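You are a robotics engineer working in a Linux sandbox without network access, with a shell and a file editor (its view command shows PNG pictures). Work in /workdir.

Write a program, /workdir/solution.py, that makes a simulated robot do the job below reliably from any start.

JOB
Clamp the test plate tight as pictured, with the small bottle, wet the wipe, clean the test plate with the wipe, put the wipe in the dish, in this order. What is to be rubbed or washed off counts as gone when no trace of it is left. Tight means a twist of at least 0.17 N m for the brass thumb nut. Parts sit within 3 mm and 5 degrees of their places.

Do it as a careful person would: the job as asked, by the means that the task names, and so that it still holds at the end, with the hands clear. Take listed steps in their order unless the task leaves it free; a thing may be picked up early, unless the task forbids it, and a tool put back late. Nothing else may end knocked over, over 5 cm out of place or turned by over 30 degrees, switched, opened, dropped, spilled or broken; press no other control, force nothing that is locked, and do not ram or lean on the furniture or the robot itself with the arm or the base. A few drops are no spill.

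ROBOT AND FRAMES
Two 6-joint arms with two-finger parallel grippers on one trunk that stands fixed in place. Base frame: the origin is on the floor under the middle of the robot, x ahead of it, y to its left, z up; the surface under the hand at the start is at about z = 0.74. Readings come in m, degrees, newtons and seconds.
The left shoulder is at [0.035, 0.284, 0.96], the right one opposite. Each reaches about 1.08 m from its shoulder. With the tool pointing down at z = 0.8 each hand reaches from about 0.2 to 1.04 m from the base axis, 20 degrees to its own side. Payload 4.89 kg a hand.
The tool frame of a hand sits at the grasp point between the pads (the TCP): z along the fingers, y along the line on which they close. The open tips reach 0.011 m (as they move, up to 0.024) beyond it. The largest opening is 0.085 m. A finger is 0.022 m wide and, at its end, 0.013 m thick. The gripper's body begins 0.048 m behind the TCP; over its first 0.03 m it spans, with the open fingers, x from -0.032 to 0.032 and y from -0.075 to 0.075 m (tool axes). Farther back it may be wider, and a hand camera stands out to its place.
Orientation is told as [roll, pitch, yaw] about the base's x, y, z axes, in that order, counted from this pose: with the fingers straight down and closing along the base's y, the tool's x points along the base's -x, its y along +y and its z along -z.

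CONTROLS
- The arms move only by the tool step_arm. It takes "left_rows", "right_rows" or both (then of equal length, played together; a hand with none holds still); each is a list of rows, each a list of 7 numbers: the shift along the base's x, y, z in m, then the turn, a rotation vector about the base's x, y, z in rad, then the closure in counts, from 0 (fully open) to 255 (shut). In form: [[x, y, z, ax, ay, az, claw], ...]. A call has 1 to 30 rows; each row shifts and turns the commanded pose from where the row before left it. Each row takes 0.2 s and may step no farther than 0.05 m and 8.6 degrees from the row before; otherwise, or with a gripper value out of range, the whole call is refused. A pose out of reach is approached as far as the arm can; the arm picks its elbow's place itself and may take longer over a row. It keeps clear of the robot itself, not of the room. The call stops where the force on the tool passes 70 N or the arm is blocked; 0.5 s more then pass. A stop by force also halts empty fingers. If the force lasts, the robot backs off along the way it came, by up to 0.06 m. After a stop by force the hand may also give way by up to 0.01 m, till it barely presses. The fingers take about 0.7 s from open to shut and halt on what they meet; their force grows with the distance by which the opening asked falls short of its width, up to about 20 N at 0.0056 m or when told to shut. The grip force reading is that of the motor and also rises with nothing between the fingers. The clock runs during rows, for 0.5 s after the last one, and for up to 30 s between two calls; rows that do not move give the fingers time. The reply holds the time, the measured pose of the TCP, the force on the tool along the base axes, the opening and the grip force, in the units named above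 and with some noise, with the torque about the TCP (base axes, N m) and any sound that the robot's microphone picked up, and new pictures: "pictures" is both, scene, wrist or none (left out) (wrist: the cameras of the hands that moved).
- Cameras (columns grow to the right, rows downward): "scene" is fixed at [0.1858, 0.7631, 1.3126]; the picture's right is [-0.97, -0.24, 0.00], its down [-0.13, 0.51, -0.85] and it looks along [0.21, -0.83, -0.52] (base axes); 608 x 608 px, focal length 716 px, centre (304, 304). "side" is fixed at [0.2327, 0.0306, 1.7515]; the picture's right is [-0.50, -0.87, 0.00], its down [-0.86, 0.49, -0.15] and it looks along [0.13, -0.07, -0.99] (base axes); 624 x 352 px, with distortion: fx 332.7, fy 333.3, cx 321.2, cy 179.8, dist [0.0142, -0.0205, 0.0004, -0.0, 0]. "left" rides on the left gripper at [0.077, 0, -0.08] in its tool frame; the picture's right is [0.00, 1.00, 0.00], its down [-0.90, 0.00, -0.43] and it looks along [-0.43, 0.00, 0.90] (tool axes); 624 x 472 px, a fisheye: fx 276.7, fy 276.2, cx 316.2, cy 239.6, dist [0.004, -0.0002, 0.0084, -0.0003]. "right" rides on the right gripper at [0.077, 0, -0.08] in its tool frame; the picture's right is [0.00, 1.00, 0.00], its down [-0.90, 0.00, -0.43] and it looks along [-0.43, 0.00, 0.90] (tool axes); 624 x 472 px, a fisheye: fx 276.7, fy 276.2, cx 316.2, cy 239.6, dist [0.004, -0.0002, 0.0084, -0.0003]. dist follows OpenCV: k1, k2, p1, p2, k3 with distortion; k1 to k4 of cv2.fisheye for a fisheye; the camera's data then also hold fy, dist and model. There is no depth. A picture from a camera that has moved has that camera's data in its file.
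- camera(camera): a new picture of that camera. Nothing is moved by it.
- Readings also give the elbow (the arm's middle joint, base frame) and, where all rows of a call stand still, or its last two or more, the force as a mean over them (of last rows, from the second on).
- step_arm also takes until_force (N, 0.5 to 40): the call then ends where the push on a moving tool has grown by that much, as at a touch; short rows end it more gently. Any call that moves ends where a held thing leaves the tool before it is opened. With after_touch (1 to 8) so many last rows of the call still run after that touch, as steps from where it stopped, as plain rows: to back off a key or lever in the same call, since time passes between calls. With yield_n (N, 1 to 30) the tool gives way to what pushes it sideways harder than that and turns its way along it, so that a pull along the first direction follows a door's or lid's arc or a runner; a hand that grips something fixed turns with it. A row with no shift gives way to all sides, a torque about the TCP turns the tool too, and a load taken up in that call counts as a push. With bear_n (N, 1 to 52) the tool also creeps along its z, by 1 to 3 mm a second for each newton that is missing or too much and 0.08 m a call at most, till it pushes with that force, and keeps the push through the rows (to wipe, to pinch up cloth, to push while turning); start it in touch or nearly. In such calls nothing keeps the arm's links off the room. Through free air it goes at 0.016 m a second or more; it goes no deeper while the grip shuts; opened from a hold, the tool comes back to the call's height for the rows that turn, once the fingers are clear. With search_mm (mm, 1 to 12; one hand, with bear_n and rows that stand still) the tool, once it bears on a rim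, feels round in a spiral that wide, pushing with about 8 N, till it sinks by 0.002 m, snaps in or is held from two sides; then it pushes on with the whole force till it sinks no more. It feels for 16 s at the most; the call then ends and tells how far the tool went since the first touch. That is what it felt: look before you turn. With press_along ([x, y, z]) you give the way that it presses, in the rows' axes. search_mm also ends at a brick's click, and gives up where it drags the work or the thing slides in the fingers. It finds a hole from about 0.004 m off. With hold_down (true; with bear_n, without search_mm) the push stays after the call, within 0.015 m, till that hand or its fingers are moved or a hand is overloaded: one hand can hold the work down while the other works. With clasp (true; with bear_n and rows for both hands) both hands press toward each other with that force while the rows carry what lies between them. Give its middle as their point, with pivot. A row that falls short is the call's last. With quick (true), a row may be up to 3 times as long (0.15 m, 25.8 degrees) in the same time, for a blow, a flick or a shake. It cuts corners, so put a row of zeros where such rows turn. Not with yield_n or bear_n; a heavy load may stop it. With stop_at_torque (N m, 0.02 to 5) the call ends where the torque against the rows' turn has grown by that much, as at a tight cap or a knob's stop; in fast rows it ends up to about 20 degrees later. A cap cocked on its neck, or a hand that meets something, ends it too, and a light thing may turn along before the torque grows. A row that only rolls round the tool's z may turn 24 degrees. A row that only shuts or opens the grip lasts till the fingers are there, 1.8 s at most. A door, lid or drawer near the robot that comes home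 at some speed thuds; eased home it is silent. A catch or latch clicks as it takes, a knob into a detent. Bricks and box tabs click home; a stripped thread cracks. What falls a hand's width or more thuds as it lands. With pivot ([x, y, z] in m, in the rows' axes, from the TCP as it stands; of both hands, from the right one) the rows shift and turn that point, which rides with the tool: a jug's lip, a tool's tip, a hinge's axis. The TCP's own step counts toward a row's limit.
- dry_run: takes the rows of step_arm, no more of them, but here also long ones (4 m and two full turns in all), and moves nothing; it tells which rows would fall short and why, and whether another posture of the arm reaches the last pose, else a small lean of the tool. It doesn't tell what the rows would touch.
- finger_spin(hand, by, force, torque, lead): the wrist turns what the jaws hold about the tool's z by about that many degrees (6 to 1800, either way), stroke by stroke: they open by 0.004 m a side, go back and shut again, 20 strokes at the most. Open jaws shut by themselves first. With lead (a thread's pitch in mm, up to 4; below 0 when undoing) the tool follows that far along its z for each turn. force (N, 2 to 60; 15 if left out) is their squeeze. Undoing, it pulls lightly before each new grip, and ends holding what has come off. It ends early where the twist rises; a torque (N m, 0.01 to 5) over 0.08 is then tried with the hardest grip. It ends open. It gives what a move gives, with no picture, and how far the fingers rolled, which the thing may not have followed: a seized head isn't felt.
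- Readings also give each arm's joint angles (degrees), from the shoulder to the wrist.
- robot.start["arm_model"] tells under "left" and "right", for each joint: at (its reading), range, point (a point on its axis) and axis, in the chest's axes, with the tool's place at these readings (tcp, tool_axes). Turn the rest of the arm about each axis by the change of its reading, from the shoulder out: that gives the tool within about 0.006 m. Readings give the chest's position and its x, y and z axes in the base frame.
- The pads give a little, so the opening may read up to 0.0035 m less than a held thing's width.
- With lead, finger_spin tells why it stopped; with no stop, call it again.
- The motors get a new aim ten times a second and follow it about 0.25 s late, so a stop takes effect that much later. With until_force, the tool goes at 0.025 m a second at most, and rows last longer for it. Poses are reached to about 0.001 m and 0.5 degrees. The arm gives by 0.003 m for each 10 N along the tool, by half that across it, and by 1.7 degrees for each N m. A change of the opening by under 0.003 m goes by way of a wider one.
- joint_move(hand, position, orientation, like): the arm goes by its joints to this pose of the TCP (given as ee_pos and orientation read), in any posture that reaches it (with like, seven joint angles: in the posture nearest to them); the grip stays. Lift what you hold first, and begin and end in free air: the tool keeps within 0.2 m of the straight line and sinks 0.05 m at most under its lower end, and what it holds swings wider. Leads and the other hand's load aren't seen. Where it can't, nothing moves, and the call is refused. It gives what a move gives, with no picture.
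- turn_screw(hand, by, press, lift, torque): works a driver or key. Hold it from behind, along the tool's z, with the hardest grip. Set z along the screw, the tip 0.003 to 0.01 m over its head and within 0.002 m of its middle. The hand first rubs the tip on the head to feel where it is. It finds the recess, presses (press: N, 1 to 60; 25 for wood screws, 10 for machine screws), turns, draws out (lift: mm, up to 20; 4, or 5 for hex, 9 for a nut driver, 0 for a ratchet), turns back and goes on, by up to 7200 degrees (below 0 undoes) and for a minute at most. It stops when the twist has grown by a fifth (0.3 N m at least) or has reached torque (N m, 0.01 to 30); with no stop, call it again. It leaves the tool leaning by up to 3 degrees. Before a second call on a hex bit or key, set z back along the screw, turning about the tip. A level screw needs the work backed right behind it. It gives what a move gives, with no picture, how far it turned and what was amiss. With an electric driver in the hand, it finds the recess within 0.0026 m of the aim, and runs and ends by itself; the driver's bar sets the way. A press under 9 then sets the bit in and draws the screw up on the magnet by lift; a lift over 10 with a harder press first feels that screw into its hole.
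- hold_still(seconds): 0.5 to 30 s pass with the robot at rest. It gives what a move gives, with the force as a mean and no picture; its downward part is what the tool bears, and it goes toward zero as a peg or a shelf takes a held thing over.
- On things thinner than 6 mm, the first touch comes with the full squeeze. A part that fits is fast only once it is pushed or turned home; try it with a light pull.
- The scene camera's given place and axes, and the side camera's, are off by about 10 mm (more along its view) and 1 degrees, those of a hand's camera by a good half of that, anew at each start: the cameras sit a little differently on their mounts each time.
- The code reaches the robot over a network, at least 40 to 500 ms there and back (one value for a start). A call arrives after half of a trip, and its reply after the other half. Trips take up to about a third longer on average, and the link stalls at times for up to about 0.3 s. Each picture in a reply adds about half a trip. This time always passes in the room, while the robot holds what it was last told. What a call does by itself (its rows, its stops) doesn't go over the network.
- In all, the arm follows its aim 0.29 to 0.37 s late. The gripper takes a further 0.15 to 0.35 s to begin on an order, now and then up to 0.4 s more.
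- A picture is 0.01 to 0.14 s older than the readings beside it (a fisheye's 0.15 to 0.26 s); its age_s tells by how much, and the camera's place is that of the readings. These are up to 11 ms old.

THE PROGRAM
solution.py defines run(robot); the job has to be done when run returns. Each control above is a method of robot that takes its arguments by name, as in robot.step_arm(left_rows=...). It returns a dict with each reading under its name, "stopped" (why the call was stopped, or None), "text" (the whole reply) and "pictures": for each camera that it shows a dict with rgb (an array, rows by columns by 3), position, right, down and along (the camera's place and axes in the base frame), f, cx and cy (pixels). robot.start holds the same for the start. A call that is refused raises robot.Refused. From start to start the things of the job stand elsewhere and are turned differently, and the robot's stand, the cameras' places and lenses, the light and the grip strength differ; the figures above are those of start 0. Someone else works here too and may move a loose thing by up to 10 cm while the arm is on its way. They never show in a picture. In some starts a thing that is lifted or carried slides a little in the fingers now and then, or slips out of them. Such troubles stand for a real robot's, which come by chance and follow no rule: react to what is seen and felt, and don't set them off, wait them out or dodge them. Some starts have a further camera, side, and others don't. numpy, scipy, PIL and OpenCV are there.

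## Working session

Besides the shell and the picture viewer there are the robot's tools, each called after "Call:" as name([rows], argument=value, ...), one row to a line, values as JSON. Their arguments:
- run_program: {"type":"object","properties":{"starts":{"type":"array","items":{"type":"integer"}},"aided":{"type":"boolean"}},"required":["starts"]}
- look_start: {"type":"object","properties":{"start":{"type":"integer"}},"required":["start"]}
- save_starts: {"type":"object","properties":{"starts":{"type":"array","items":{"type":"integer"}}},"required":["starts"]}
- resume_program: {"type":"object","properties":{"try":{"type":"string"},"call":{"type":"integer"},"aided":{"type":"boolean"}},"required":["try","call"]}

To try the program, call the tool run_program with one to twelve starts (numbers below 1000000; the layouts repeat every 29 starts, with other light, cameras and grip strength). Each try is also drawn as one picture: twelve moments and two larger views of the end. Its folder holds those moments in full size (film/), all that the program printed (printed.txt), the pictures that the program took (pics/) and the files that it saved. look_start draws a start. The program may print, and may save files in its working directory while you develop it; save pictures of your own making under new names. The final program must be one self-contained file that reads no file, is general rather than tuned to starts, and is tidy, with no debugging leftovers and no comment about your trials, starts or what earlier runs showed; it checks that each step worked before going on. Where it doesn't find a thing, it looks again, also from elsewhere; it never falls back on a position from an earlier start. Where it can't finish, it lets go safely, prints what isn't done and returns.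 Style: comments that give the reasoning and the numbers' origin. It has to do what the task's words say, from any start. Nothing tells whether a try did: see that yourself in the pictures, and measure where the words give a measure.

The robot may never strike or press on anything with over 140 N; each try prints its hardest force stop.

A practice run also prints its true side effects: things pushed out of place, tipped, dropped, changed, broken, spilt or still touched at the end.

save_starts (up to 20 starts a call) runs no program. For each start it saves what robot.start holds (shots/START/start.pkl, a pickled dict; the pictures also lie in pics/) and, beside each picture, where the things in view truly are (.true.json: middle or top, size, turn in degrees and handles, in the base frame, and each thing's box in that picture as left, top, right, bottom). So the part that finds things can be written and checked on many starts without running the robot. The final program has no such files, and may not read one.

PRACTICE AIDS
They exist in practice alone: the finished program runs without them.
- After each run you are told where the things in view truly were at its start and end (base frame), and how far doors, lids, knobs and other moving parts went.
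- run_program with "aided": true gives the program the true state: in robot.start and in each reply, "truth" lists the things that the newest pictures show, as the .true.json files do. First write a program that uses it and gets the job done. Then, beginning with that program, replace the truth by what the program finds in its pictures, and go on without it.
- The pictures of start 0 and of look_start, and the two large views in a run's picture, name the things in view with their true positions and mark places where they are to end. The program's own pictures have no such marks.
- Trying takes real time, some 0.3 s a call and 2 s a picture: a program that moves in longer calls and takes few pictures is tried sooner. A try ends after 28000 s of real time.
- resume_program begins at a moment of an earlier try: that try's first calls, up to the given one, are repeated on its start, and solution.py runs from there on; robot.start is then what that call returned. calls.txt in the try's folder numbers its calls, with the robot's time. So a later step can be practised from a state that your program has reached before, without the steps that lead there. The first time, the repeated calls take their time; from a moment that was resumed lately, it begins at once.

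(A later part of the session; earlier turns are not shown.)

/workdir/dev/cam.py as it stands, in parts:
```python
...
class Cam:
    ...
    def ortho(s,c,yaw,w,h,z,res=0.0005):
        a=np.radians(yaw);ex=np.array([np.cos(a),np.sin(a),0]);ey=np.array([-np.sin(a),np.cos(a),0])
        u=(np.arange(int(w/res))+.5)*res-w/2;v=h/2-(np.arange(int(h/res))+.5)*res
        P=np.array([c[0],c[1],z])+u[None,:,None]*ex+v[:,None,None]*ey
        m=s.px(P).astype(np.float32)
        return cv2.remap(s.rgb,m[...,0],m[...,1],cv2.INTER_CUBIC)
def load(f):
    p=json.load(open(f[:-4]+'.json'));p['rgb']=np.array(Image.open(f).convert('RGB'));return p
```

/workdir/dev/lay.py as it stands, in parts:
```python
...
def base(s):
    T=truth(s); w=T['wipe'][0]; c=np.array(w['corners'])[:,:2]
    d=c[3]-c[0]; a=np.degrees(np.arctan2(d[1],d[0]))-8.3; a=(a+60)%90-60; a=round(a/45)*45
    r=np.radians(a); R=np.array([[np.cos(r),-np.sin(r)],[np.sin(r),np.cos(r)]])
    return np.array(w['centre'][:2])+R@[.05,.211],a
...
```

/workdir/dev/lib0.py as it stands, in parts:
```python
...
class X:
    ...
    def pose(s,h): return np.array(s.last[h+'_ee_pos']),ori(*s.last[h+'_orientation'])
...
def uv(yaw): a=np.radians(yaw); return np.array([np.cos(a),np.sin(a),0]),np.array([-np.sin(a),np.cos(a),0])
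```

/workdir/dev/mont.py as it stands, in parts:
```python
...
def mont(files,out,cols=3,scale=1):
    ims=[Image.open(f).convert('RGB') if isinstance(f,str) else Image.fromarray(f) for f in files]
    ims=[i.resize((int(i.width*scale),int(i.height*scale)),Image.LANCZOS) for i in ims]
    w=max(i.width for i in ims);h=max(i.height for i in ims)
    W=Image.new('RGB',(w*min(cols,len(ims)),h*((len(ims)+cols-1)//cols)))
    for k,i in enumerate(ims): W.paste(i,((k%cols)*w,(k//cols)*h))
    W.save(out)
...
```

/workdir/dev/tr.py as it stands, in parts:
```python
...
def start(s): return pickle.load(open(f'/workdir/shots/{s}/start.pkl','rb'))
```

```bash
cd /workdir && grep -l "updown" runs/*/printed.txt; cat $(grep -l "updown" runs/*/printed.txt | head -1) | cut -c1-150 | head -60; head -38 runs/006_start3/printed.txt | cut -c1-120
```

```text
runs/007_start3/printed.txt
big [-160. -240. -160.] [0. 0. 0.] err [-1.5 -0.3 -0.8] [0. 0. 0.]
updown [0. 0. 0.] [0. 0. 0.] err [-0.8 -0.5 -0.5] [0. 0. 0.]
updown [0. 0. 0.] [0. 0. 0.] err [-0.4 -0.5 -0.5] [0. 0. 0.]
updown [0. 0. 0.] [0. 0. 0.] err [-0.5 -0.4  0.2] [0. 0. 0.]
updown+ [0.2 0.  0. ] [0. 0. 0.] err [ 0.5 -0.5 -0.3] [0. 0. 0.]
updown+ [0.2 0.  0. ] [0. 0. 0.] err [ 0.  -0.6  0.4] [0. 0. 0.]
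updown+ [0.2 0.  0. ] [0. 0. 0.] err [-0.3 -0.6  0.5] [0. 0. 0.]
updown+ [0.2 0.  0. ] [0. 0. 0.] err [ 0.  -0.7  0.3] [0. 0. 0.]
updown+ [0.2 0.  0. ] [0. 0. 0.] err [-0.1 -0.5 -0.3] [0. 0. 0.]
updown+ [0.2 0.  0. ] [0. 0. 0.] err [ 0.8 -0.5 -0.5] [0. 0. 0.]
diag+ [0.2 0.  0. ] [0. 0. 0.] err [ 0.4 -0.2 -0.1] [0. 0. 0.]
diag+ [0.2 0.  0. ] [0. 0. 0.] err [ 0.  -0.3 -0.3] [0. 0. 0.]
diag+ [0.2 0.  0. ] [0. 0. 0.] err [ 0.4  0.  -0.4] [0. 0. 0.]
diag+ [0.2 0.  0. ] [0. 0. 0.] err [ 0.  -0.1 -0.6] [0. 0. 0.]
diag+ [0.2 0.  0. ] [0. 0. 0.] err [-0.2  0.  -0.1] [0. 0. 0.]
diag+ [0.2 0.  0. ] [0. 0. 0.] err [ 0.  -0.8 -0.1] [0. 0. 0.]
diagrot+ [0. 0. 0.] [0.   0.   0.11] err [ 0.2 -0.2  0.7] [ 0.3 -0.   0.2]
diagrot+ [0. 0. 0.] [0.   0.   0.11] err [ 0.2 -0.2 -0.2] [0.2 0.2 0.1]
diagrot+ [0. 0. 0.] [0.   0.   0.11] err [-0.3  0.3  0.4] [ 0.1 -0.2  0.3]
diagrot+ [0. 0. 0.] [0.   0.   0.11] err [-0.1  0.6  0.1] [-0.1 -0.  -0.1]
diagrot+ [0. 0. 0.] [0.   0.   0.11] err [-0.4 -0.1  0.2] [ 0.1  0.1 -0.1]
x [1.5 0.  0. ] [0. 0. 0.] err [-0.2 -0.5  0.2] [ 0.1  0.1 -0.1]
x [1.5 0.  0. ] [0. 0. 0.] err [-0.6 -0.7  0.1] [ 0.1  0.1 -0.1]
x [-1.5  0.   0. ] [0. 0. 0.] err [-0.2 -0.5  0.1] [ 0.1  0.1 -0.1]
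x [-1.5  0.   0. ] [0. 0. 0.] err [-0.3 -0.2 -0.1] [ 0.1  0.1 -0.1]
x [3. 0. 0.] [0. 0. 0.] err [-0.3 -0.6  0.3] [ 0.1  0.1 -0.1]
x [3. 0. 0.] [0. 0. 0.] err [0.  0.1 0. ] [0.1 0.1 0. ]
x [-3.  0.  0.] [0. 0. 0.] err [-0.1 -0.7 -0.8] [ 0.1  0.1 -0.1]
x [-3.  0.  0.] [0. 0. 0.] err [-0.3 -0.2  0.4] [ 0.1  0.1 -0.1]
x [10.  0.  0.] [0. 0. 0.] err [-0.2 -0.3  0.1] [ 0.1  0.1 -0.1]
x [10.  0.  0.] [0. 0. 0.] err [-0.6  0.2  0. ] [ 0.1  0.1 -0.1]
x [-10.   0.   0.] [0. 0. 0.] err [0.3 0.4 0. ] [ 0.1  0.1 -0.1]
x [-10.   0.   0.] [0. 0. 0.] err [ 0.5 -0.5  0. ] [ 0.1  0.1 -0.1]
x [0.3 0.  0. ] [0. 0. 0.] err [ 0.2 -0.5 -0.1] [ 0.1  0.1 -0.1]
x [0.3 0.  0. ] [0. 0. 0.] err [-0.1 -0.5 -0.1] [ 0.1  0.1 -0.1]
x [0.3 0.  0. ] [0. 0. 0.] err [-0.4 -0.5  0. ] [ 0.1  0.1 -0.1]
x [0.3 0.  0. ] [0. 0. 0.] err [ 0.4 -0.6  0. ] [ 0.1  0.1 -0.1]
x [0.3 0.  0. ] [0. 0. 0.] err [ 0.1 -0.6  0.1] [ 0.1  0.1 -0.1]
x [0.3 0.  0. ] [0. 0. 0.] err [-0.2 -0.6  0.1] [ 0.1  0.1 -0.1]
x [0.3 0.  0. ] [0. 0. 0.] err [-0.5 -0.6  0. ] [ 0.1  0.1 -0.1]
x [0.3 0.  0. ] [0. 0. 0.] err [ 0.  -0.7 -0.2] [ 0.1  0.1 -0.1]
x [-0.3  0.   0. ] [0. 0. 0.] err [ 0.3 -0.7 -0.1] [ 0.1  0.1 -0.1]
x [-0.3  0.   0. ] [0. 0. 0.] err [ 0.6 -0.7 -0.1] [ 0.1  0.1 -0.1]
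x [-0.3  0.   0. ] [0. 0. 0.] err [-0.2 -0.5  0.1] [ 0.1  0.1 -0.1]
x [-0.3  0.   0. ] [0. 0. 0.] err [ 0.1 -0.4  0.1] [ 0.1  0.1 -0.1]
x [-0.3  0.   0. ] [0. 0. 0.] err [ 0.4 -0.4  0.1] [ 0.1  0.1 -0.1]
x [-0.3  0.   0. ] [0. 0. 0.] err [-0.2 -0.4  0. ] [ 0.1  0.1 -0.1]
x [-0.3  0.   0. ] [0. 0. 0.] err [ 0.1 -0.4  0. ] [ 0.1  0.1 -0.1]
x [-0.3  0.   0. ] [0. 0. 0.] err [-0.2 -0.4  0. ] [ 0.1  0.1 -0.1]
down [ 0.  0. -6.] [0. 0. 0.] err [-0.4 -0.3  0. ] [ 0.1  0.1 -0.1]
down [ 0.  0. -6.] [0. 0. 0.] err [-0.2 -0.3  0. ] [ 0.1  0.1 -0.1]
down [ 0.  0. -6.] [0. 0. 0.] err [0.2 0.6 0.1] [ 0.1  0.1 -0.1]
grip t 7.1 [0.4199, 0.209, 0.8293] [0.1, -0.1, 90.9] F [0.0, 0.4, -0.6] T [0.01, 0.01, -0.04] op 0.0256 0.0 stop  []
[0.0002, 0, 0, 0, 0, 0] [0.4199, 0.2091, 0.8293] [0.1, -0.1, 90.9] [11.7, 7.5, 0.0, 134.7, 142.1, 90.1, 102.6]
[0.0002, 0, 0, 0, 0, 0] [0.4209, 0.2089, 0.8292] [0.1, -0.1, 90.9] [11.7, 7.6, 0.0, 134.6, 142.0, 90.1, 102.6]
[0.0002, 0, 0, 0, 0, 0] [0.4209, 0.2089, 0.8292] [0.1, -0.1, 90.9] [11.7, 7.6, 0.0, 134.6, 142.0, 90.1, 102.6]
[0.0002, 0, 0, 0, 0, 0] [0.4209, 0.2089, 0.8292] [0.1, -0.1, 90.9] [11.7, 7.6, 0.0, 134.6, 142.0, 90.1, 102.6]
[0.0002, 0, 0, 0, 0, 0] [0.4209, 0.2089, 0.8292] [0.1, -0.1, 90.9] [11.7, 7.6, 0.0, 134.6, 142.0, 90.1, 102.6]
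[0.0002, 0, 0, 0, 0, 0] [0.4209, 0.2089, 0.8292] [0.1, -0.1, 90.9] [11.7, 7.6, 0.0, 134.6, 142.0, 90.1, 102.6]
[0.0002, 0, 0, 0, 0, 0] [0.4209, 0.2089, 0.8292] [0.1, -0.1, 90.9] [11.7, 7.6, 0.0, 134.6, 142.0, 90.1, 102.6]
[-0.0002, 0, 0, 0, 0, 0] [0.4209, 0.2089, 0.8292] [0.1, -0.1, 90.9] [11.7, 7.6, 0.0, 134.6, 142.0, 90.1, 102.6]
[-0.0002, 0, 0, 0, 0, 0] [0.4209, 0.2089, 0.8292] [0.1, -0.1, 90.9] [11.7, 7.6, 0.0, 134.6, 142.0, 90.1, 102.6]
[-0.0002, 0, 0, 0, 0, 0] [0.4209, 0.2089, 0.8292] [0.1, -0.1, 90.9] [11.7, 7.6, 0.0, 134.6, 142.0, 90.1, 102.6]
[-0.0002, 0, 0, 0, 0, 0] [0.4198, 0.2091, 0.8293] [0.1, -0.1, 90.9] [11.7, 7.5, 0.0, 134.7, 142.1, 90.1, 102.6]
[-0.0002, 0, 0, 0, 0, 0] [0.4199, 0.2091, 0.8293] [0.1, -0.1, 90.9] [11.7, 7.5, 0.0, 134.7, 142.1, 90.1, 102.6]
[-0.0002, 0, 0, 0, 0, 0] [0.4199, 0.2091, 0.8293] [0.1, -0.1, 90.9] [11.7, 7.5, 0.0, 134.7, 142.1, 90.1, 102.6]
[-0.0002, 0, 0, 0, 0, 0] [0.4199, 0.2091, 0.8293] [0.1, -0.1, 90.9] [11.7, 7.5, 0.0, 134.7, 142.1, 90.1, 102.6]
[0, 0.0002, 0, 0, 0, 0] [0.4199, 0.2091, 0.8293] [0.1, -0.1, 90.9] [11.7, 7.5, 0.0, 134.7, 142.1, 90.1, 102.6]
[0, 0.0002, 0, 0, 0, 0] [0.4199, 0.2091, 0.8293] [0.1, -0.1, 90.9] [11.7, 7.5, 0.0, 134.7, 142.1, 90.1, 102.6]
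[0, 0.0002, 0, 0, 0, 0] [0.4199, 0.2091, 0.8293] [0.1, -0.1, 90.9] [11.7, 7.5, 0.0, 134.7, 142.1, 90.1, 102.6]
[0, 0.0002, 0, 0, 0, 0] [0.4199, 0.2099, 0.8292] [0.1, -0.1, 90.9] [11.5, 7.5, 0.0, 134.8, 142.1, 90.1, 102.4]
[0, 0.0002, 0, 0, 0, 0] [0.4199, 0.2099, 0.8292] [0.1, -0.1, 90.9] [11.5, 7.5, 0.0, 134.8, 142.1, 90.1, 102.4]
[0, 0.0002, 0, 0, 0, 0] [0.4199, 0.2099, 0.8292] [0.1, -0.1, 90.9] [11.5, 7.5, 0.0, 134.8, 142.1, 90.1, 102.4]
[0, 0.0002, 0, 0, 0, 0] [0.4199, 0.2099, 0.8292] [0.1, -0.1, 90.9] [11.5, 7.5, 0.0, 134.8, 142.1, 90.1, 102.4]
[0, 0, 0, 0, 0, 0.0015] [0.4199, 0.2099, 0.8292] [0.1, -0.1, 90.9] [11.5, 7.5, 0.0, 134.8, 142.1, 90.1, 102.4]
[0, 0, 0, 0, 0, 0.0015] [0.4199, 0.2099, 0.8292] [0.1, -0.1, 90.9] [11.5, 7.5, 0.0, 134.8, 142.1, 90.1, 102.4]
[0, 0, 0, 0, 0, 0.0015] [0.4199, 0.2099, 0.8292] [0.1, -0.1, 91.4] [11.5, 7.5, 0.0, 134.8, 142.1, 90.1, 103.0]
[0, 0, 0, 0, 0, 0.0015] [0.4199, 0.2099, 0.8292] [0.1, -0.1, 91.4] [11.5, 7.5, 0.0, 134.8, 142.1, 90.1, 102.9]
[0, 0, 0, 0, 0, 0.0015] [0.4199, 0.2099, 0.8292] [0.1, -0.1, 91.4] [11.5, 7.5, 0.0, 134.8, 142.1, 90.1, 102.9]
[0, 0, 0, 0, 0, 0.0015] [0.4199, 0.2099, 0.8292] [0.1, -0.1, 91.4] [11.5, 7.5, 0.0, 134.8, 142.1, 90.1, 102.9]
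[0, 0, 0, 0, 0, 0.0015] [0.4199, 0.2099, 0.8292] [0.1, -0.1, 91.4] [11.5, 7.5, 0.0, 134.8, 142.1, 90.1, 102.9]
[0, 0, 0, 0, 0, -0.0015] [0.4199, 0.2099, 0.8292] [0.1, -0.1, 91.4] [11.5, 7.5, 0.0, 134.8, 142.1, 90.1, 102.9]
[0, 0, 0, 0, 0, -0.0015] [0.4199, 0.2099, 0.8292] [0.1, -0.1, 91.4] [11.5, 7.5, 0.0, 134.8, 142.1, 90.1, 102.9]
[0, 0, 0, 0, 0, -0.0015] [0.4199, 0.2099, 0.8292] [0.1, -0.1, 91.4] [11.5, 7.5, 0.0, 134.8, 142.1, 90.1, 102.9]
[0, 0, 0, 0, 0, -0.0015] [0.4199, 0.2099, 0.8292] [0.1, -0.1, 91.4] [11.5, 7.5, 0.0, 134.8, 142.1, 90.1, 102.9]
[0, 0, 0, 0, 0, -0.0015] [0.4199, 0.2099, 0.8292] [0.1, -0.1, 91.4] [11.5, 7.5, 0.0, 134.8, 142.1, 90.1, 102.9]
[0, 0, 0, 0, 0, -0.0015] [0.4198, 0.2099, 0.8292] [0.1, -0.1, 90.9] [11.5, 7.5, 0.0, 134.8, 142.1, 90.1, 102.4]
[0, 0, 0, 0, 0, -0.0015] [0.4198, 0.2099, 0.8292] [0.1, -0.1, 90.9] [11.5, 7.5, 0.0, 134.8, 142.1, 90.1, 102.4]
truth test plate [0.346, 0.209, 0.749] -89.0 0
truth test plate [0.346, 0.209, 0.749] -89.0 0
```

```bash
mkdir -p /workdir/src && cd /workdir && cat > dev/e19.py <<'E'
import sys
def run(robot):
    x=X(robot)
    T={}
    for t in robot.start['truth']: T.setdefault(t['name'],[]).append(t)
    def look(h,p,yaw,name,pitch=0):
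        p0,Rc=x.cmd.get(h) or x.pose(h); y0=YAW[h]; d=np.array(p)-p0
        n=int(max(1,np.ceil(np.linalg.norm(d)/.045),np.ceil(abs(yaw-y0)/8)))
        rows=[[*(d/n),0,0,np.radians(yaw-y0)/n,x.claw[h]]]*n+[[0]*6+[x.claw[h]]]*(3 if name else 0)
        while rows: o=x.rows(h,rows[:30],'go'); rows=rows[30:]; 
        if 'reach' in o['text']: print('SHORT',h,p,yaw,[l for l in o['text'].split('\n') if 'reach' in l]); x.cmd[h]=None
        YAW[h]=yaw
        if name:
            o=robot.camera(camera=h)
            LOG.append(dict(name=name,cam=h,pic=o['pictures'][h],read={k:v for k,v in x.last.items() if k.startswith(h)},truth=o.get('truth')))
            for t in o['truth']:
                if t['name'] not in T: T[t['name']]=[t]
    YAW={'left':0,'right':0}; LOG=[]
    look('right',[.42,-.2,1.1],0,'over'); look('left',[.42,.25,1.1],0,'over')
    c=np.array(T['wipe'][0]['corners'])[:,:2]; d=c[3]-c[0]; a=np.degrees(np.arctan2(d[1],d[0]))-8.3; a=(a+60)%90-60; a=round(a/45)*45
    u,v=uv(a); b=np.r_[T['wipe'][0]['centre'][:2],0]+u*.05+v*.211
    B=lambda X_,Y,Z:b+u*X_+v*Y+[0,0,Z]
    look('left',[.38,.55,1.15],0,None)
    for h,s in(('right',-1),('left',1)):
        look(h,B(.05,.22*s,1.0),a,'survey')
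        look(h,B(.14,.15*s,1.02),a,'survey')
        look(h,B(.03,-.04*s,.98),a-80*s,'survey')
        look(h,B(.05,0,.98),a,'survey')
        look(h,B(.03,.04*s,.98),a+80*s,'survey')
        bt=np.array(T['small bottle'][0]['centre'])
        for (X_,Y,Z,yw) in((0,.05,.84,-80),(0,.02,.84,0),(.0,.02,.83,60)):
            p=B(X_,Y,Z); cam=p-uv(a+yw)[0]*.085
            if np.hypot(*(p-bt)[:2])>.16 and np.hypot(*(cam-bt)[:2])>.11:
                look(h,B(X_,Y,.98),a+yw,None); look(h,p,a+yw,'low'); look(h,B(X_,Y,.98),a+yw,None)
        if h=='right': look(h,[.38,-.55,1.15],0,None)
    pickle.dump(LOG,open('log.pkl','wb'))
E
cat dev/lib0.py dev/e19.py > solution.py
```

```text
(no output)
```

Call:
run_program(starts=[0,1,5,7,11,14,16,21,25,27,15,20], aided=true)

```text
start 0: the program ran to its end; ended at 91 s after 50 calls; force stops 0; side effects: none; picture: runs/030_start0/film.png
truly, at the start (base frame, m): test plate middle [0.33, 0.16, 0.749], turned 85.0 degrees; head clamp bar middle [0.458, 0.247, 0.746], turned 83.0 degrees; tail clamp bar middle [0.585, 0.179, 0.747], turned 88.0 degrees; brass thumb nut middle [0.523, -0.235, 0.747], turned -43.0 degrees; brass thumb nut middle [0.567, 0.025, 0.747], turned -173.0 degrees; small bottle middle [0.377, -0.248, 0.813], turned -88.0 degrees; wipe middle [0.302, -0.26, 0.743]; waste top [0.534, -0.129, 0.744], turned -86.0 degrees; small bottle flip lid middle [0.408, -0.247, 0.902], turned to 130.0 degrees (shut 0.0, open 140.0); small bottle cap middle [0.377, -0.248, 0.88], turned -88.0 degrees; dish middle [0.534, -0.129, 0.751], turned -86.0 degrees; leaflet middle [0.74, -0.086, 0.873], turned -89.0 degrees; scrap tray middle [0.402, 0.455, 0.757], turned -90.0 degrees
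truly, at the end (base frame, m): test plate middle [0.33, 0.16, 0.749], turned 85.0 degrees; head clamp bar middle [0.458, 0.247, 0.746], turned 83.0 degrees; tail clamp bar middle [0.585, 0.179, 0.747], turned 88.0 degrees; brass thumb nut middle [0.523, -0.235, 0.747], turned -43.0 degrees; brass thumb nut middle [0.567, 0.025, 0.747], turned -173.0 degrees; small bottle middle [0.377, -0.248, 0.813], turned -88.0 degrees; wipe middle [0.302, -0.26, 0.743]; waste top [0.534, -0.129, 0.744], turned -86.0 degrees; small bottle flip lid middle [0.408, -0.247, 0.902], turned to 130.0 degrees (shut 0.0, open 140.0); small bottle cap middle [0.377, -0.248, 0.88], turned -88.0 degrees; dish middle [0.534, -0.129, 0.751], turned -86.0 degrees; leaflet middle [0.74, -0.086, 0.873], turned -89.0 degrees
truly, parts that move: small bottle flip lid turns from 0 (shut) to 140 (open) degrees: 130 at the start, 130 to 130 on the way, 130 at the end

start 1: the program ran to its end; ended at 83 s after 50 calls; force stops 0; side effects: none; picture: runs/030_start1/film.png
truly, at the start (base frame, m): test plate middle [0.402, 0.211, 0.749], turned -93.0 degrees; head clamp bar middle [0.563, 0.244, 0.746], turned 109.0 degrees; tail clamp bar middle [0.699, 0.198, 0.747], turned -91.0 degrees; brass thumb nut middle [0.695, -0.011, 0.747], turned 131.0 degrees; brass thumb nut middle [0.471, -0.256, 0.747], turned -116.0 degrees; small bottle middle [0.545, -0.263, 0.813], turned 15.0 degrees; wipe middle [0.402, -0.26, 0.743]; waste top [0.655, -0.15, 0.744], turned -90.0 degrees; small bottle flip lid middle [0.537, -0.233, 0.902], turned to 130.0 degrees (shut 0.0, open 140.0); small bottle cap middle [0.545, -0.263, 0.88], turned 15.0 degrees; dish middle [0.655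, -0.15, 0.751], turned -90.0 degrees; leaflet middle [0.837, -0.074, 0.873], turned -88.0 degrees; keeper cap middle [0.502, 0.59, 0.874], turned -90.0 degrees; scrap tray middle [0.502, 0.455, 0.757], turned -90.0 degrees; leaflet middle [0.791, 0.695, 0.873], turned -90.0 degrees; gum pipe middle [0.502, 0.695, 0.853], turned -90.0 degrees
truly, at the end (base frame, m): test plate middle [0.402, 0.211, 0.749], turned -93.0 degrees; head clamp bar middle [0.563, 0.244, 0.746], turned 109.0 degrees; tail clamp bar middle [0.699, 0.198, 0.747], turned -91.0 degrees; brass thumb nut middle [0.695, -0.011, 0.747], turned 131.0 degrees; brass thumb nut middle [0.471, -0.256, 0.747], turned -116.0 degrees; small bottle middle [0.545, -0.263, 0.813], turned 15.0 degrees; wipe middle [0.402, -0.26, 0.743]; waste top [0.655, -0.15, 0.744], turned -90.0 degrees; small bottle flip lid middle [0.537, -0.233, 0.902], turned to 130.0 degrees (shut 0.0, open 140.0); small bottle cap middle [0.545, -0.263, 0.88], turned 15.0 degrees; dish middle [0.655, -0.15, 0.751], turned -90.0 degrees; leaflet middle [0.837, -0.074, 0.873], turned -88.0 degrees
truly, parts that move: small bottle flip lid turns from 0 (shut) to 140 (open) degrees: 130 at the start, 130 to 130 on the way, 130 at the end

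start 5: the program ran to its end; ended at 84 s after 50 calls; force stops 0; side effects: none; picture: runs/030_start5/film.png
truly, at the start (base frame, m): test plate middle [0.45, 0.207, 0.749], turned -38.0 degrees; head clamp bar middle [0.665, 0.158, 0.746], turned 85.0 degrees; tail clamp bar middle [0.609, 0.211, 0.747], turned -93.0 degrees; brass thumb nut middle [0.663, -0.006, 0.747], turned -86.0 degrees; brass thumb nut middle [0.498, -0.159, 0.747], turned -71.0 degrees; small bottle middle [0.514, -0.247, 0.813], turned -29.0 degrees; wipe middle [0.402, -0.21, 0.743]; waste top [0.627, -0.157, 0.744], turned -89.0 degrees; small bottle flip lid middle [0.529, -0.22, 0.902], turned to 130.0 degrees (shut 0.0, open 140.0); small bottle cap middle [0.514, -0.247, 0.88], turned -29.0 degrees; dish middle [0.627, -0.157, 0.751], turned -89.0 degrees; leaflet middle [0.823, 0.003, 0.873], turned -86.0 degrees; light switch rocker middle [0.996, -0.37, 1.143], turned to 7.0 degrees (shut -7.0, open 7.0); scrap tray middle [0.502, 0.505, 0.757], turned -90.0 degrees; keeper cap middle [0.502, 0.64, 0.874], turned -90.0 degrees
truly, at the end (base frame, m): test plate middle [0.45, 0.207, 0.749], turned -38.0 degrees; head clamp bar middle [0.665, 0.158, 0.746], turned 85.0 degrees; tail clamp bar middle [0.609, 0.211, 0.747], turned -93.0 degrees; brass thumb nut middle [0.663, -0.006, 0.747], turned -86.0 degrees; brass thumb nut middle [0.498, -0.159, 0.747], turned -71.0 degrees; small bottle middle [0.514, -0.247, 0.813], turned -29.0 degrees; wipe middle [0.402, -0.21, 0.743]; waste top [0.627, -0.157, 0.744], turned -89.0 degrees; small bottle flip lid middle [0.529, -0.22, 0.902], turned to 130.0 degrees (shut 0.0, open 140.0); small bottle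 cap middle [0.514, -0.247, 0.88], turned -29.0 degrees; dish middle [0.627, -0.157, 0.751], turned -89.0 degrees; leaflet middle [0.823, 0.003, 0.873], turned -86.0 degrees
truly, parts that move: small bottle flip lid turns from 0 (shut) to 140 (open) degrees: 130 at the start, 130 to 130 on the way, 130 at the end; light switch rocker turns from -7 (shut) to 7 (open) degrees: 7 at the start, 7 to 7 on the way, 7 at the end

start 7: the program ran to its end; ended at 81 s after 50 calls; force stops 0; side effects: none; picture: runs/030_start7/film.png
truly, at the start (base frame, m): test plate middle [0.449, 0.211, 0.749], turned -90.0 degrees; head clamp bar middle [0.558, 0.27, 0.746], turned -92.0 degrees; tail clamp bar middle [0.652, 0.139, 0.747], turned -93.0 degrees; brass thumb nut middle [0.512, -0.315, 0.747], turned 61.0 degrees; brass thumb nut middle [0.571, 0.069, 0.747], turned -158.0 degrees; small bottle middle [0.481, -0.232, 0.813], turned 159.0 degrees; wipe middle [0.402, -0.26, 0.743]; waste top [0.658, -0.19, 0.744], turned -171.0 degrees; small bottle flip lid middle [0.47, -0.261, 0.902], turned to 130.0 degrees (shut 0.0, open 140.0); small bottle cap middle [0.481, -0.232, 0.88], turned 159.0 degrees; dish middle [0.658, -0.19, 0.751], turned -171.0 degrees; leaflet middle [0.818, 0.116, 0.873], turned -86.0 degrees; scrap tray middle [0.502, 0.455, 0.757], turned -90.0 degrees; keeper cap middle [0.502, 0.59, 0.874], turned -90.0 degrees
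truly, at the end (base frame, m): test plate middle [0.449, 0.211, 0.749], turned -90.0 degrees; head clamp bar middle [0.558, 0.27, 0.746], turned -92.0 degrees; tail clamp bar middle [0.652, 0.139, 0.747], turned -93.0 degrees; brass thumb nut middle [0.512, -0.315, 0.747], turned 61.0 degrees; brass thumb nut middle [0.571, 0.069, 0.747], turned -158.0 degrees; small bottle middle [0.481, -0.232, 0.813], turned 159.0 degrees; wipe middle [0.402, -0.26, 0.743]; waste top [0.658, -0.19, 0.744], turned -171.0 degrees; small bottle cap middle [0.481, -0.232, 0.88], turned 159.0 degrees; small bottle flip lid middle [0.47, -0.261, 0.902], turned to 130.0 degrees (shut 0.0, open 140.0); dish middle [0.658, -0.19, 0.751], turned -171.0 degrees; leaflet middle [0.818, 0.116, 0.873], turned -86.0 degrees
truly, parts that move: small bottle flip lid turns from 0 (shut) to 140 (open) degrees: 130 at the start, 130 to 130 on the way, 130 at the end

start 11: the program ran to its end; ended at 82 s after 50 calls; force stops 0; side effects: none; picture: runs/030_start11/film.png
truly, at the start (base frame, m): test plate middle [0.316, 0.091, 0.749], turned 70.0 degrees; head clamp bar middle [0.458, 0.223, 0.746], turned -86.0 degrees; tail clamp bar middle [0.507, 0.195, 0.747], turned -90.0 degrees; brass thumb nut middle [0.59, 0.119, 0.747], turned 34.0 degrees; brass thumb nut middle [0.495, -0.004, 0.747], turned -127.0 degrees; small bottle middle [0.431, -0.258, 0.813], turned 55.0 degrees; wipe middle [0.302, -0.26, 0.743]; waste top [0.547, -0.161, 0.744], turned -91.0 degrees; small bottle cap middle [0.431, -0.258, 0.88], turned 55.0 degrees; small bottle flip lid middle [0.406, -0.241, 0.902], turned to 130.0 degrees (shut 0.0, open 140.0); scrap tray middle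 [0.402, 0.455, 0.757], turned -90.0 degrees; dish middle [0.547, -0.161, 0.751], turned -91.0 degrees; keeper cap middle [0.402, 0.59, 0.874], turned -90.0 degrees; leaflet middle [0.753, -0.033, 0.873], turned -84.0 degrees
truly, at the end (base frame, m): test plate middle [0.316, 0.091, 0.749], turned 70.0 degrees; head clamp bar middle [0.458, 0.223, 0.746], turned -86.0 degrees; tail clamp bar middle [0.507, 0.195, 0.747], turned -90.0 degrees; brass thumb nut middle [0.59, 0.119, 0.747], turned 34.0 degrees; brass thumb nut middle [0.495, -0.004, 0.747], turned -127.0 degrees; small bottle middle [0.431, -0.258, 0.813], turned 55.0 degrees; wipe middle [0.302, -0.26, 0.743]; waste top [0.547, -0.161, 0.744], turned -91.0 degrees; small bottle flip lid middle [0.406, -0.241, 0.902], turned to 130.0 degrees (shut 0.0, open 140.0); small bottle cap middle [0.431, -0.258, 0.88], turned 55.0 degrees; dish middle [0.547, -0.161, 0.751], turned -91.0 degrees; leaflet middle [0.753, -0.033, 0.873], turned -84.0 degrees
truly, parts that move: small bottle flip lid turns from 0 (shut) to 140 (open) degrees: 130 at the start, 130 to 130 on the way, 130 at the end

start 14: the program ran to its end; ended at 103 s after 50 calls; force stops 0; side effects: none; picture: runs/030_start14/film.png
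truly, at the start (base frame, m): test plate middle [0.744, 0.244, 0.749], turned -138.0 degrees; head clamp bar middle [0.858, 0.16, 0.746], turned -128.0 degrees; tail clamp bar middle [0.833, 0.054, 0.747], turned -134.0 degrees; brass thumb nut middle [0.793, -0.097, 0.747], turned 56.0 degrees; brass thumb nut middle [0.703, -0.088, 0.747], turned 37.0 degrees; small bottle middle [0.591, -0.315, 0.813], turned 123.0 degrees; wipe middle [0.383, -0.115, 0.743]; waste top [0.647, -0.205, 0.744], turned -126.0 degrees; small bottle flip lid middle [0.565, -0.332, 0.902], turned to 130.0 degrees (shut 0.0, open 140.0); small bottle cap middle [0.591, -0.315, 0.88], turned 123.0 degrees; dish middle [0.647, -0.205, 0.751], turned -126.0 degrees; leaflet middle [0.929, -0.201, 0.873], turned -130.0 degrees; keeper cap middle [1.055, 0.416, 0.874], turned -135.0 degrees; scrap tray middle [0.96, 0.32, 0.757], turned -135.0 degrees
truly, at the end (base frame, m): test plate middle [0.744, 0.244, 0.749], turned -138.0 degrees; head clamp bar middle [0.858, 0.16, 0.746], turned -128.0 degrees; tail clamp bar middle [0.833, 0.054, 0.747], turned -134.0 degrees; brass thumb nut middle [0.793, -0.097, 0.747], turned 56.0 degrees; brass thumb nut middle [0.703, -0.088, 0.747], turned 37.0 degrees; small bottle middle [0.591, -0.315, 0.813], turned 123.0 degrees; wipe middle [0.383, -0.115, 0.743]; waste top [0.647, -0.205, 0.744], turned -126.0 degrees; dish middle [0.647, -0.205, 0.751], turned -126.0 degrees; small bottle cap middle [0.591, -0.315, 0.88], turned 123.0 degrees; small bottle flip lid middle [0.565, -0.332, 0.902], turned to 130.0 degrees (shut 0.0, open 140.0); leaflet middle [0.929, -0.201, 0.873], turned -130.0 degrees
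truly, parts that move: small bottle flip lid turns from 0 (shut) to 140 (open) degrees: 130 at the start, 130 to 130 on the way, 130 at the end

start 16: the program ran to its end; ended at 85 s after 50 calls; force stops 0; side effects: none; picture: runs/030_start16/film.png
truly, at the start (base frame, m): test plate middle [0.732, 0.214, 0.749], turned 138.0 degrees; head clamp bar middle [0.827, 0.116, 0.746], turned -133.0 degrees; tail clamp bar middle [0.873, 0.088, 0.747], turned -129.0 degrees; brass thumb nut middle [0.488, -0.17, 0.747], turned -143.0 degrees; brass thumb nut middle [0.74, -0.054, 0.747], turned 134.0 degrees; small bottle middle [0.447, -0.218, 0.813], turned 163.0 degrees; wipe middle [0.383, -0.115, 0.743]; waste top [0.634, -0.213, 0.744], turned -148.0 degrees; small bottle flip lid middle [0.439, -0.248, 0.902], turned to 130.0 degrees (shut 0.0, open 140.0); small bottle cap middle [0.447, -0.218, 0.88], turned 163.0 degrees; dish middle [0.634, -0.213, 0.751], turned -148.0 degrees; leaflet middle [0.836, -0.304, 0.873], turned -129.0 degrees; scrap tray middle [0.96, 0.32, 0.757], turned -135.0 degrees
truly, at the end (base frame, m): test plate middle [0.732, 0.214, 0.749], turned 138.0 degrees; head clamp bar middle [0.827, 0.116, 0.746], turned -133.0 degrees; tail clamp bar middle [0.873, 0.088, 0.747], turned -129.0 degrees; brass thumb nut middle [0.488, -0.17, 0.747], turned -143.0 degrees; brass thumb nut middle [0.74, -0.054, 0.747], turned 134.0 degrees; small bottle middle [0.447, -0.218, 0.813], turned 163.0 degrees; wipe middle [0.383, -0.115, 0.743]; waste top [0.634, -0.213, 0.744], turned -148.0 degrees; small bottle cap middle [0.447, -0.218, 0.88], turned 163.0 degrees; small bottle flip lid middle [0.439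, -0.248, 0.902], turned to 130.0 degrees (shut 0.0, open 140.0); light switch rocker middle [0.69, -0.648, 1.143], turned to 7.0 degrees (shut -7.0, open 7.0); dish middle [0.634, -0.213, 0.751], turned -148.0 degrees; leaflet middle [0.836, -0.304, 0.873], turned -129.0 degrees
truly, parts that move: small bottle flip lid turns from 0 (shut) to 140 (open) degrees: 130 at the start, 130 to 130 on the way, 130 at the end; light switch rocker turns from -7 (shut) to 7 (open) degrees: 7 at the start, 7 to 7 on the way, 7 at the end

start 21: the program ran to its end; ended at 94 s after 50 calls; force stops 0; side effects: none; picture: runs/030_start21/film.png
truly, at the start (base frame, m): test plate middle [0.756, 0.245, 0.749], turned -130.0 degrees; head clamp bar middle [0.828, 0.133, 0.746], turned 50.0 degrees; tail clamp bar middle [0.799, 0.029, 0.747], turned -136.0 degrees; brass thumb nut middle [0.493, -0.137, 0.747], turned -118.0 degrees; brass thumb nut middle [0.778, -0.083, 0.747], turned 90.0 degrees; small bottle middle [0.493, -0.259, 0.813], turned -113.0 degrees; wipe middle [0.383, -0.115, 0.743]; waste top [0.635, -0.207, 0.744], turned -131.0 degrees; small bottle flip lid middle [0.522, -0.271, 0.902], turned to 130.0 degrees (shut 0.0, open 140.0); small bottle cap middle [0.493, -0.259, 0.88], turned -113.0 degrees; dish middle [0.635, -0.207, 0.751], turned -131.0 degrees; leaflet middle [0.857, -0.237, 0.873], turned -137.0 degrees; scrap tray middle [0.96, 0.32, 0.757], turned -135.0 degrees
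truly, at the end (base frame, m): test plate middle [0.756, 0.245, 0.749], turned -130.0 degrees; head clamp bar middle [0.828, 0.133, 0.746], turned 50.0 degrees; tail clamp bar middle [0.799, 0.029, 0.747], turned -136.0 degrees; brass thumb nut middle [0.493, -0.137, 0.747], turned -118.0 degrees; brass thumb nut middle [0.778, -0.083, 0.747], turned 90.0 degrees; small bottle middle [0.493, -0.259, 0.813], turned -113.0 degrees; wipe middle [0.383, -0.115, 0.743]; waste top [0.635, -0.207, 0.744], turned -131.0 degrees; small bottle flip lid middle [0.522, -0.271, 0.902], turned to 130.0 degrees (shut 0.0, open 140.0); small bottle cap middle [0.493, -0.259, 0.88], turned -113.0 degrees; dish middle [0.635, -0.207, 0.751], turned -131.0 degrees; leaflet middle [0.857, -0.237, 0.873], turned -137.0 degrees
truly, parts that move: small bottle flip lid turns from 0 (shut) to 140 (open) degrees: 130 at the start, 130 to 130 on the way, 130 at the end

start 25: the program ran to its end; ended at 45 s after 26 calls; force stops 0; side effects: none; picture: runs/030_start25/film.png
truly, at the start (base frame, m): test plate middle [0.358, 0.343, 0.749], turned 95.0 degrees; head clamp bar middle [0.481, 0.343, 0.746], turned -93.0 degrees; tail clamp bar middle [0.538, 0.349, 0.747], turned 92.0 degrees; brass thumb nut middle [0.636, 0.22, 0.747], turned -7.0 degrees; brass thumb nut middle [0.6, -0.009, 0.747], turned 21.0 degrees; small bottle middle [0.527, 0.004, 0.813], turned 113.0 degrees; wipe middle [0.352, -0.16, 0.743]; waste top [0.574, -0.148, 0.744], turned -3.0 degrees; small bottle flip lid middle [0.499, -0.008, 0.902], turned to 130.0 degrees (shut 0.0, open 140.0); small bottle cap middle [0.527, 0.004, 0.88], turned 113.0 degrees; keeper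 cap middle [0.452, 0.69, 0.874], turned -90.0 degrees; scrap tray middle [0.452, 0.555, 0.757], turned -90.0 degrees; leaflet middle [0.788, 0.038, 0.873], turned -89.0 degrees; dish middle [0.574, -0.148, 0.751], turned -3.0 degrees; gum pipe middle [0.452, 0.795, 0.853], turned -90.0 degrees; steel roller middle [0.452, 0.795, 0.819], turned -90.0 degrees
truly, at the end (base frame, m): test plate middle [0.358, 0.343, 0.749], turned 95.0 degrees; head clamp bar middle [0.481, 0.343, 0.746], turned -93.0 degrees; tail clamp bar middle [0.538, 0.349, 0.747], turned 92.0 degrees; brass thumb nut middle [0.636, 0.22, 0.747], turned -7.0 degrees; brass thumb nut middle [0.6, -0.009, 0.747], turned 21.0 degrees; small bottle middle [0.527, 0.004, 0.813], turned 113.0 degrees; wipe middle [0.352, -0.16, 0.743]; waste top [0.574, -0.148, 0.744], turned -3.0 degrees; small bottle flip lid middle [0.499, -0.008, 0.902], turned to 130.0 degrees (shut 0.0, open 140.0); small bottle cap middle [0.527, 0.004, 0.88], turned 113.0 degrees; dish middle [0.574, -0.148, 0.751], turned -3.0 degrees; leaflet middle [0.788, 0.038, 0.873], turned -89.0 degrees
truly, parts that move: small bottle flip lid turns from 0 (shut) to 140 (open) degrees: 130 at the start, 130 to 130 on the way, 130 at the end

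start 27: the program ran to its end; ended at 81 s after 50 calls; force stops 0; side effects: none; picture: runs/030_start27/film.png
truly, at the start (base frame, m): test plate middle [0.623, 0.221, 0.749], turned 98.0 degrees; head clamp bar middle [0.761, 0.265, 0.746], turned -93.0 degrees; tail clamp bar middle [0.834, 0.186, 0.747], turned -101.0 degrees; brass thumb nut middle [0.8, 0.006, 0.747], turned -165.0 degrees; brass thumb nut middle [0.645, -0.324, 0.747], turned 47.0 degrees; small bottle middle [0.771, -0.318, 0.813], turned 76.0 degrees; wipe middle [0.602, -0.26, 0.743]; waste top [0.812, -0.196, 0.744], turned -100.0 degrees; small bottle flip lid middle [0.741, -0.311, 0.902], turned to 130.0 degrees (shut 0.0, open 140.0); small bottle cap middle [0.771, -0.318, 0.88], turned 76.0 degrees; dish middle [0.812, -0.196, 0.751], turned -100.0 degrees; scrap tray middle [0.702, 0.455, 0.757], turned -90.0 degrees; keeper cap middle [0.702, 0.59, 0.874], turned -90.0 degrees
truly, at the end (base frame, m): test plate middle [0.623, 0.221, 0.749], turned 98.0 degrees; head clamp bar middle [0.761, 0.265, 0.746], turned -93.0 degrees; tail clamp bar middle [0.834, 0.186, 0.747], turned -101.0 degrees; brass thumb nut middle [0.8, 0.006, 0.747], turned -165.0 degrees; brass thumb nut middle [0.645, -0.324, 0.747], turned 47.0 degrees; small bottle middle [0.771, -0.318, 0.813], turned 76.0 degrees; wipe middle [0.602, -0.26, 0.743]; waste top [0.812, -0.196, 0.744], turned -100.0 degrees; small bottle flip lid middle [0.741, -0.311, 0.902], turned to 130.0 degrees (shut 0.0, open 140.0); small bottle cap middle [0.771, -0.318, 0.88], turned 76.0 degrees; dish middle [0.812, -0.196, 0.751], turned -100.0 degrees; leaflet middle [1.027, 0.035, 0.873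], turned -90.0 degrees
truly, parts that move: small bottle flip lid turns from 0 (shut) to 140 (open) degrees: 130 at the start, 130 to 130 on the way, 130 at the end

start 15: the program ran to its end; ended at 79 s after 50 calls; force stops 0; side effects: none; picture: runs/030_start15/film.png
truly, at the start (base frame, m): test plate middle [0.38, 0.114, 0.749], turned -65.0 degrees; head clamp bar middle [0.605, 0.032, 0.746], turned 95.0 degrees; tail clamp bar middle [0.541, 0.179, 0.747], turned -100.0 degrees; brass thumb nut middle [0.537, -0.039, 0.747], turned 148.0 degrees; brass thumb nut middle [0.553, -0.109, 0.747], turned -23.0 degrees; small bottle middle [0.466, -0.297, 0.813], turned -136.0 degrees; wipe middle [0.352, -0.31, 0.743]; waste top [0.587, -0.21, 0.744], turned -90.0 degrees; small bottle flip lid middle [0.487, -0.319, 0.902], turned to 130.0 degrees (shut 0.0, open 140.0); small bottle cap middle [0.466, -0.297, 0.88], turned -136.0 degrees; dish middle [0.587, -0.21, 0.751], turned -90.0 degrees; keeper cap middle [0.452, 0.54, 0.874], turned -90.0 degrees; leaflet middle [0.792, -0.032, 0.873], turned -82.0 degrees; scrap tray middle [0.452, 0.405, 0.757], turned -90.0 degrees; leaflet middle [0.74, 0.645, 0.873], turned -90.0 degrees
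truly, at the end (base frame, m): test plate middle [0.38, 0.114, 0.749], turned -65.0 degrees; head clamp bar middle [0.605, 0.032, 0.746], turned 95.0 degrees; tail clamp bar middle [0.541, 0.179, 0.747], turned -100.0 degrees; brass thumb nut middle [0.537, -0.039, 0.747], turned 148.0 degrees; brass thumb nut middle [0.553, -0.109, 0.747], turned -23.0 degrees; small bottle middle [0.466, -0.297, 0.813], turned -136.0 degrees; wipe middle [0.352, -0.31, 0.743]; waste top [0.587, -0.21, 0.744], turned -90.0 degrees; small bottle cap middle [0.466, -0.297, 0.88], turned -136.0 degrees; small bottle flip lid middle [0.487, -0.319, 0.902], turned to 130.0 degrees (shut 0.0, open 140.0); dish middle [0.587, -0.21, 0.751], turned -90.0 degrees; leaflet middle [0.792, -0.032, 0.873], turned -82.0 degrees
truly, parts that move: small bottle flip lid turns from 0 (shut) to 140 (open) degrees: 130 at the start, 130 to 130 on the way, 130 at the end

start 20: the program ran to its end; ended at 78 s after 50 calls; force stops 0; side effects: none; picture: runs/030_start20/film.png
truly, at the start (base frame, m): test plate middle [0.559, 0.239, 0.749], turned 176.0 degrees; head clamp bar middle [0.765, 0.273, 0.746], turned -78.0 degrees; tail clamp bar middle [0.703, 0.211, 0.747], turned -91.0 degrees; brass thumb nut middle [0.786, 0.032, 0.747], turned 18.0 degrees; brass thumb nut middle [0.622, -0.258, 0.747], turned 174.0 degrees; small bottle middle [0.755, -0.305, 0.813], turned -121.0 degrees; wipe middle [0.502, -0.26, 0.743]; waste top [0.727, -0.144, 0.744], turned 6.0 degrees; small bottle cap middle [0.755, -0.305, 0.88], turned -121.0 degrees; small bottle flip lid middle [0.781, -0.321, 0.902], turned to 130.0 degrees (shut 0.0, open 140.0); dish middle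 [0.727, -0.144, 0.751], turned 6.0 degrees; scrap tray middle [0.602, 0.455, 0.757], turned -90.0 degrees; keeper cap middle [0.602, 0.59, 0.874], turned -90.0 degrees
truly, at the end (base frame, m): test plate middle [0.559, 0.239, 0.749], turned 176.0 degrees; head clamp bar middle [0.765, 0.273, 0.746], turned -78.0 degrees; tail clamp bar middle [0.703, 0.211, 0.747], turned -91.0 degrees; brass thumb nut middle [0.786, 0.032, 0.747], turned 18.0 degrees; brass thumb nut middle [0.622, -0.258, 0.747], turned 174.0 degrees; small bottle middle [0.755, -0.305, 0.813], turned -121.0 degrees; wipe middle [0.502, -0.26, 0.743]; waste top [0.727, -0.144, 0.744], turned 6.0 degrees; dish middle [0.727, -0.144, 0.751], turned 6.0 degrees; small bottle cap middle [0.755, -0.305, 0.88], turned -121.0 degrees; small bottle flip lid middle [0.781, -0.321, 0.902], turned to 130.0 degrees (shut 0.0, open 140.0); leaflet middle [0.945, -0.032, 0.873], turned -99.0 degrees
truly, parts that move: small bottle flip lid turns from 0 (shut) to 140 (open) degrees: 130 at the start, 130 to 130 on the way, 130 at the end
```

```bash
cd /workdir; ls runs | tail -13; cat runs/030*/printed.txt | cut -c1-250 | head -30
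```

```text
029_start3
030_start0
030_start1
030_start11
030_start14
030_start15
030_start16
030_start20
030_start21
030_start25
030_start27
030_start5
030_start7
```

```bash
cd /workdir && cat > dev/mos.py <<'E'
import sys,pickle; sys.path.insert(0,'/workdir/dev')
from cam import *; from lay import base; from mont import mont
ims=[]
for s in map(int,sys.argv[1].split(',')):
    L=pickle.load(open(f'/workdir/runs/030_start{s}/log.pkl','rb')); b,a=base(s)
    for l in L:
        if l['name']=='survey' and len(sys.argv)>2: ims.append(l['pic']['rgb'])
mont(ims,'/workdir/pics/m.png',5,.6)
E
python3 dev/mos.py 5,25 raw
python3 - <<'E'
import sys,pickle; sys.path.insert(0,'/workdir/dev')
from cam import *; from PIL import Image
import glob
p=load(sorted(glob.glob('/workdir/runs/008_start3/pics/*left.png'))[3]); c=Cam(p)
x=pickle.load(open('/tmp/cal_left.pkl','rb')) if glob.glob('/tmp/cal_left.pkl') else None; print(x)
im=c.ortho([.352,-.05],-90,.24,.19,.7566,.0002); Image.fromarray(im).save('/workdir/pics/m2.png')
E
```

```text
[ 3.52410260e-01 -4.88819411e-02  1.04724752e-03  9.98621580e-02
  1.34846584e-01  7.56424321e-01  2.42639096e-03 -2.60948710e-03
  2.90273400e-03  2.28320037e-03  6.83575998e-03  6.22748202e-03
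  7.71261017e-11 -7.84884505e-07  1.97503251e-03 -1.56596486e-06
  6.63594392e-07]
```

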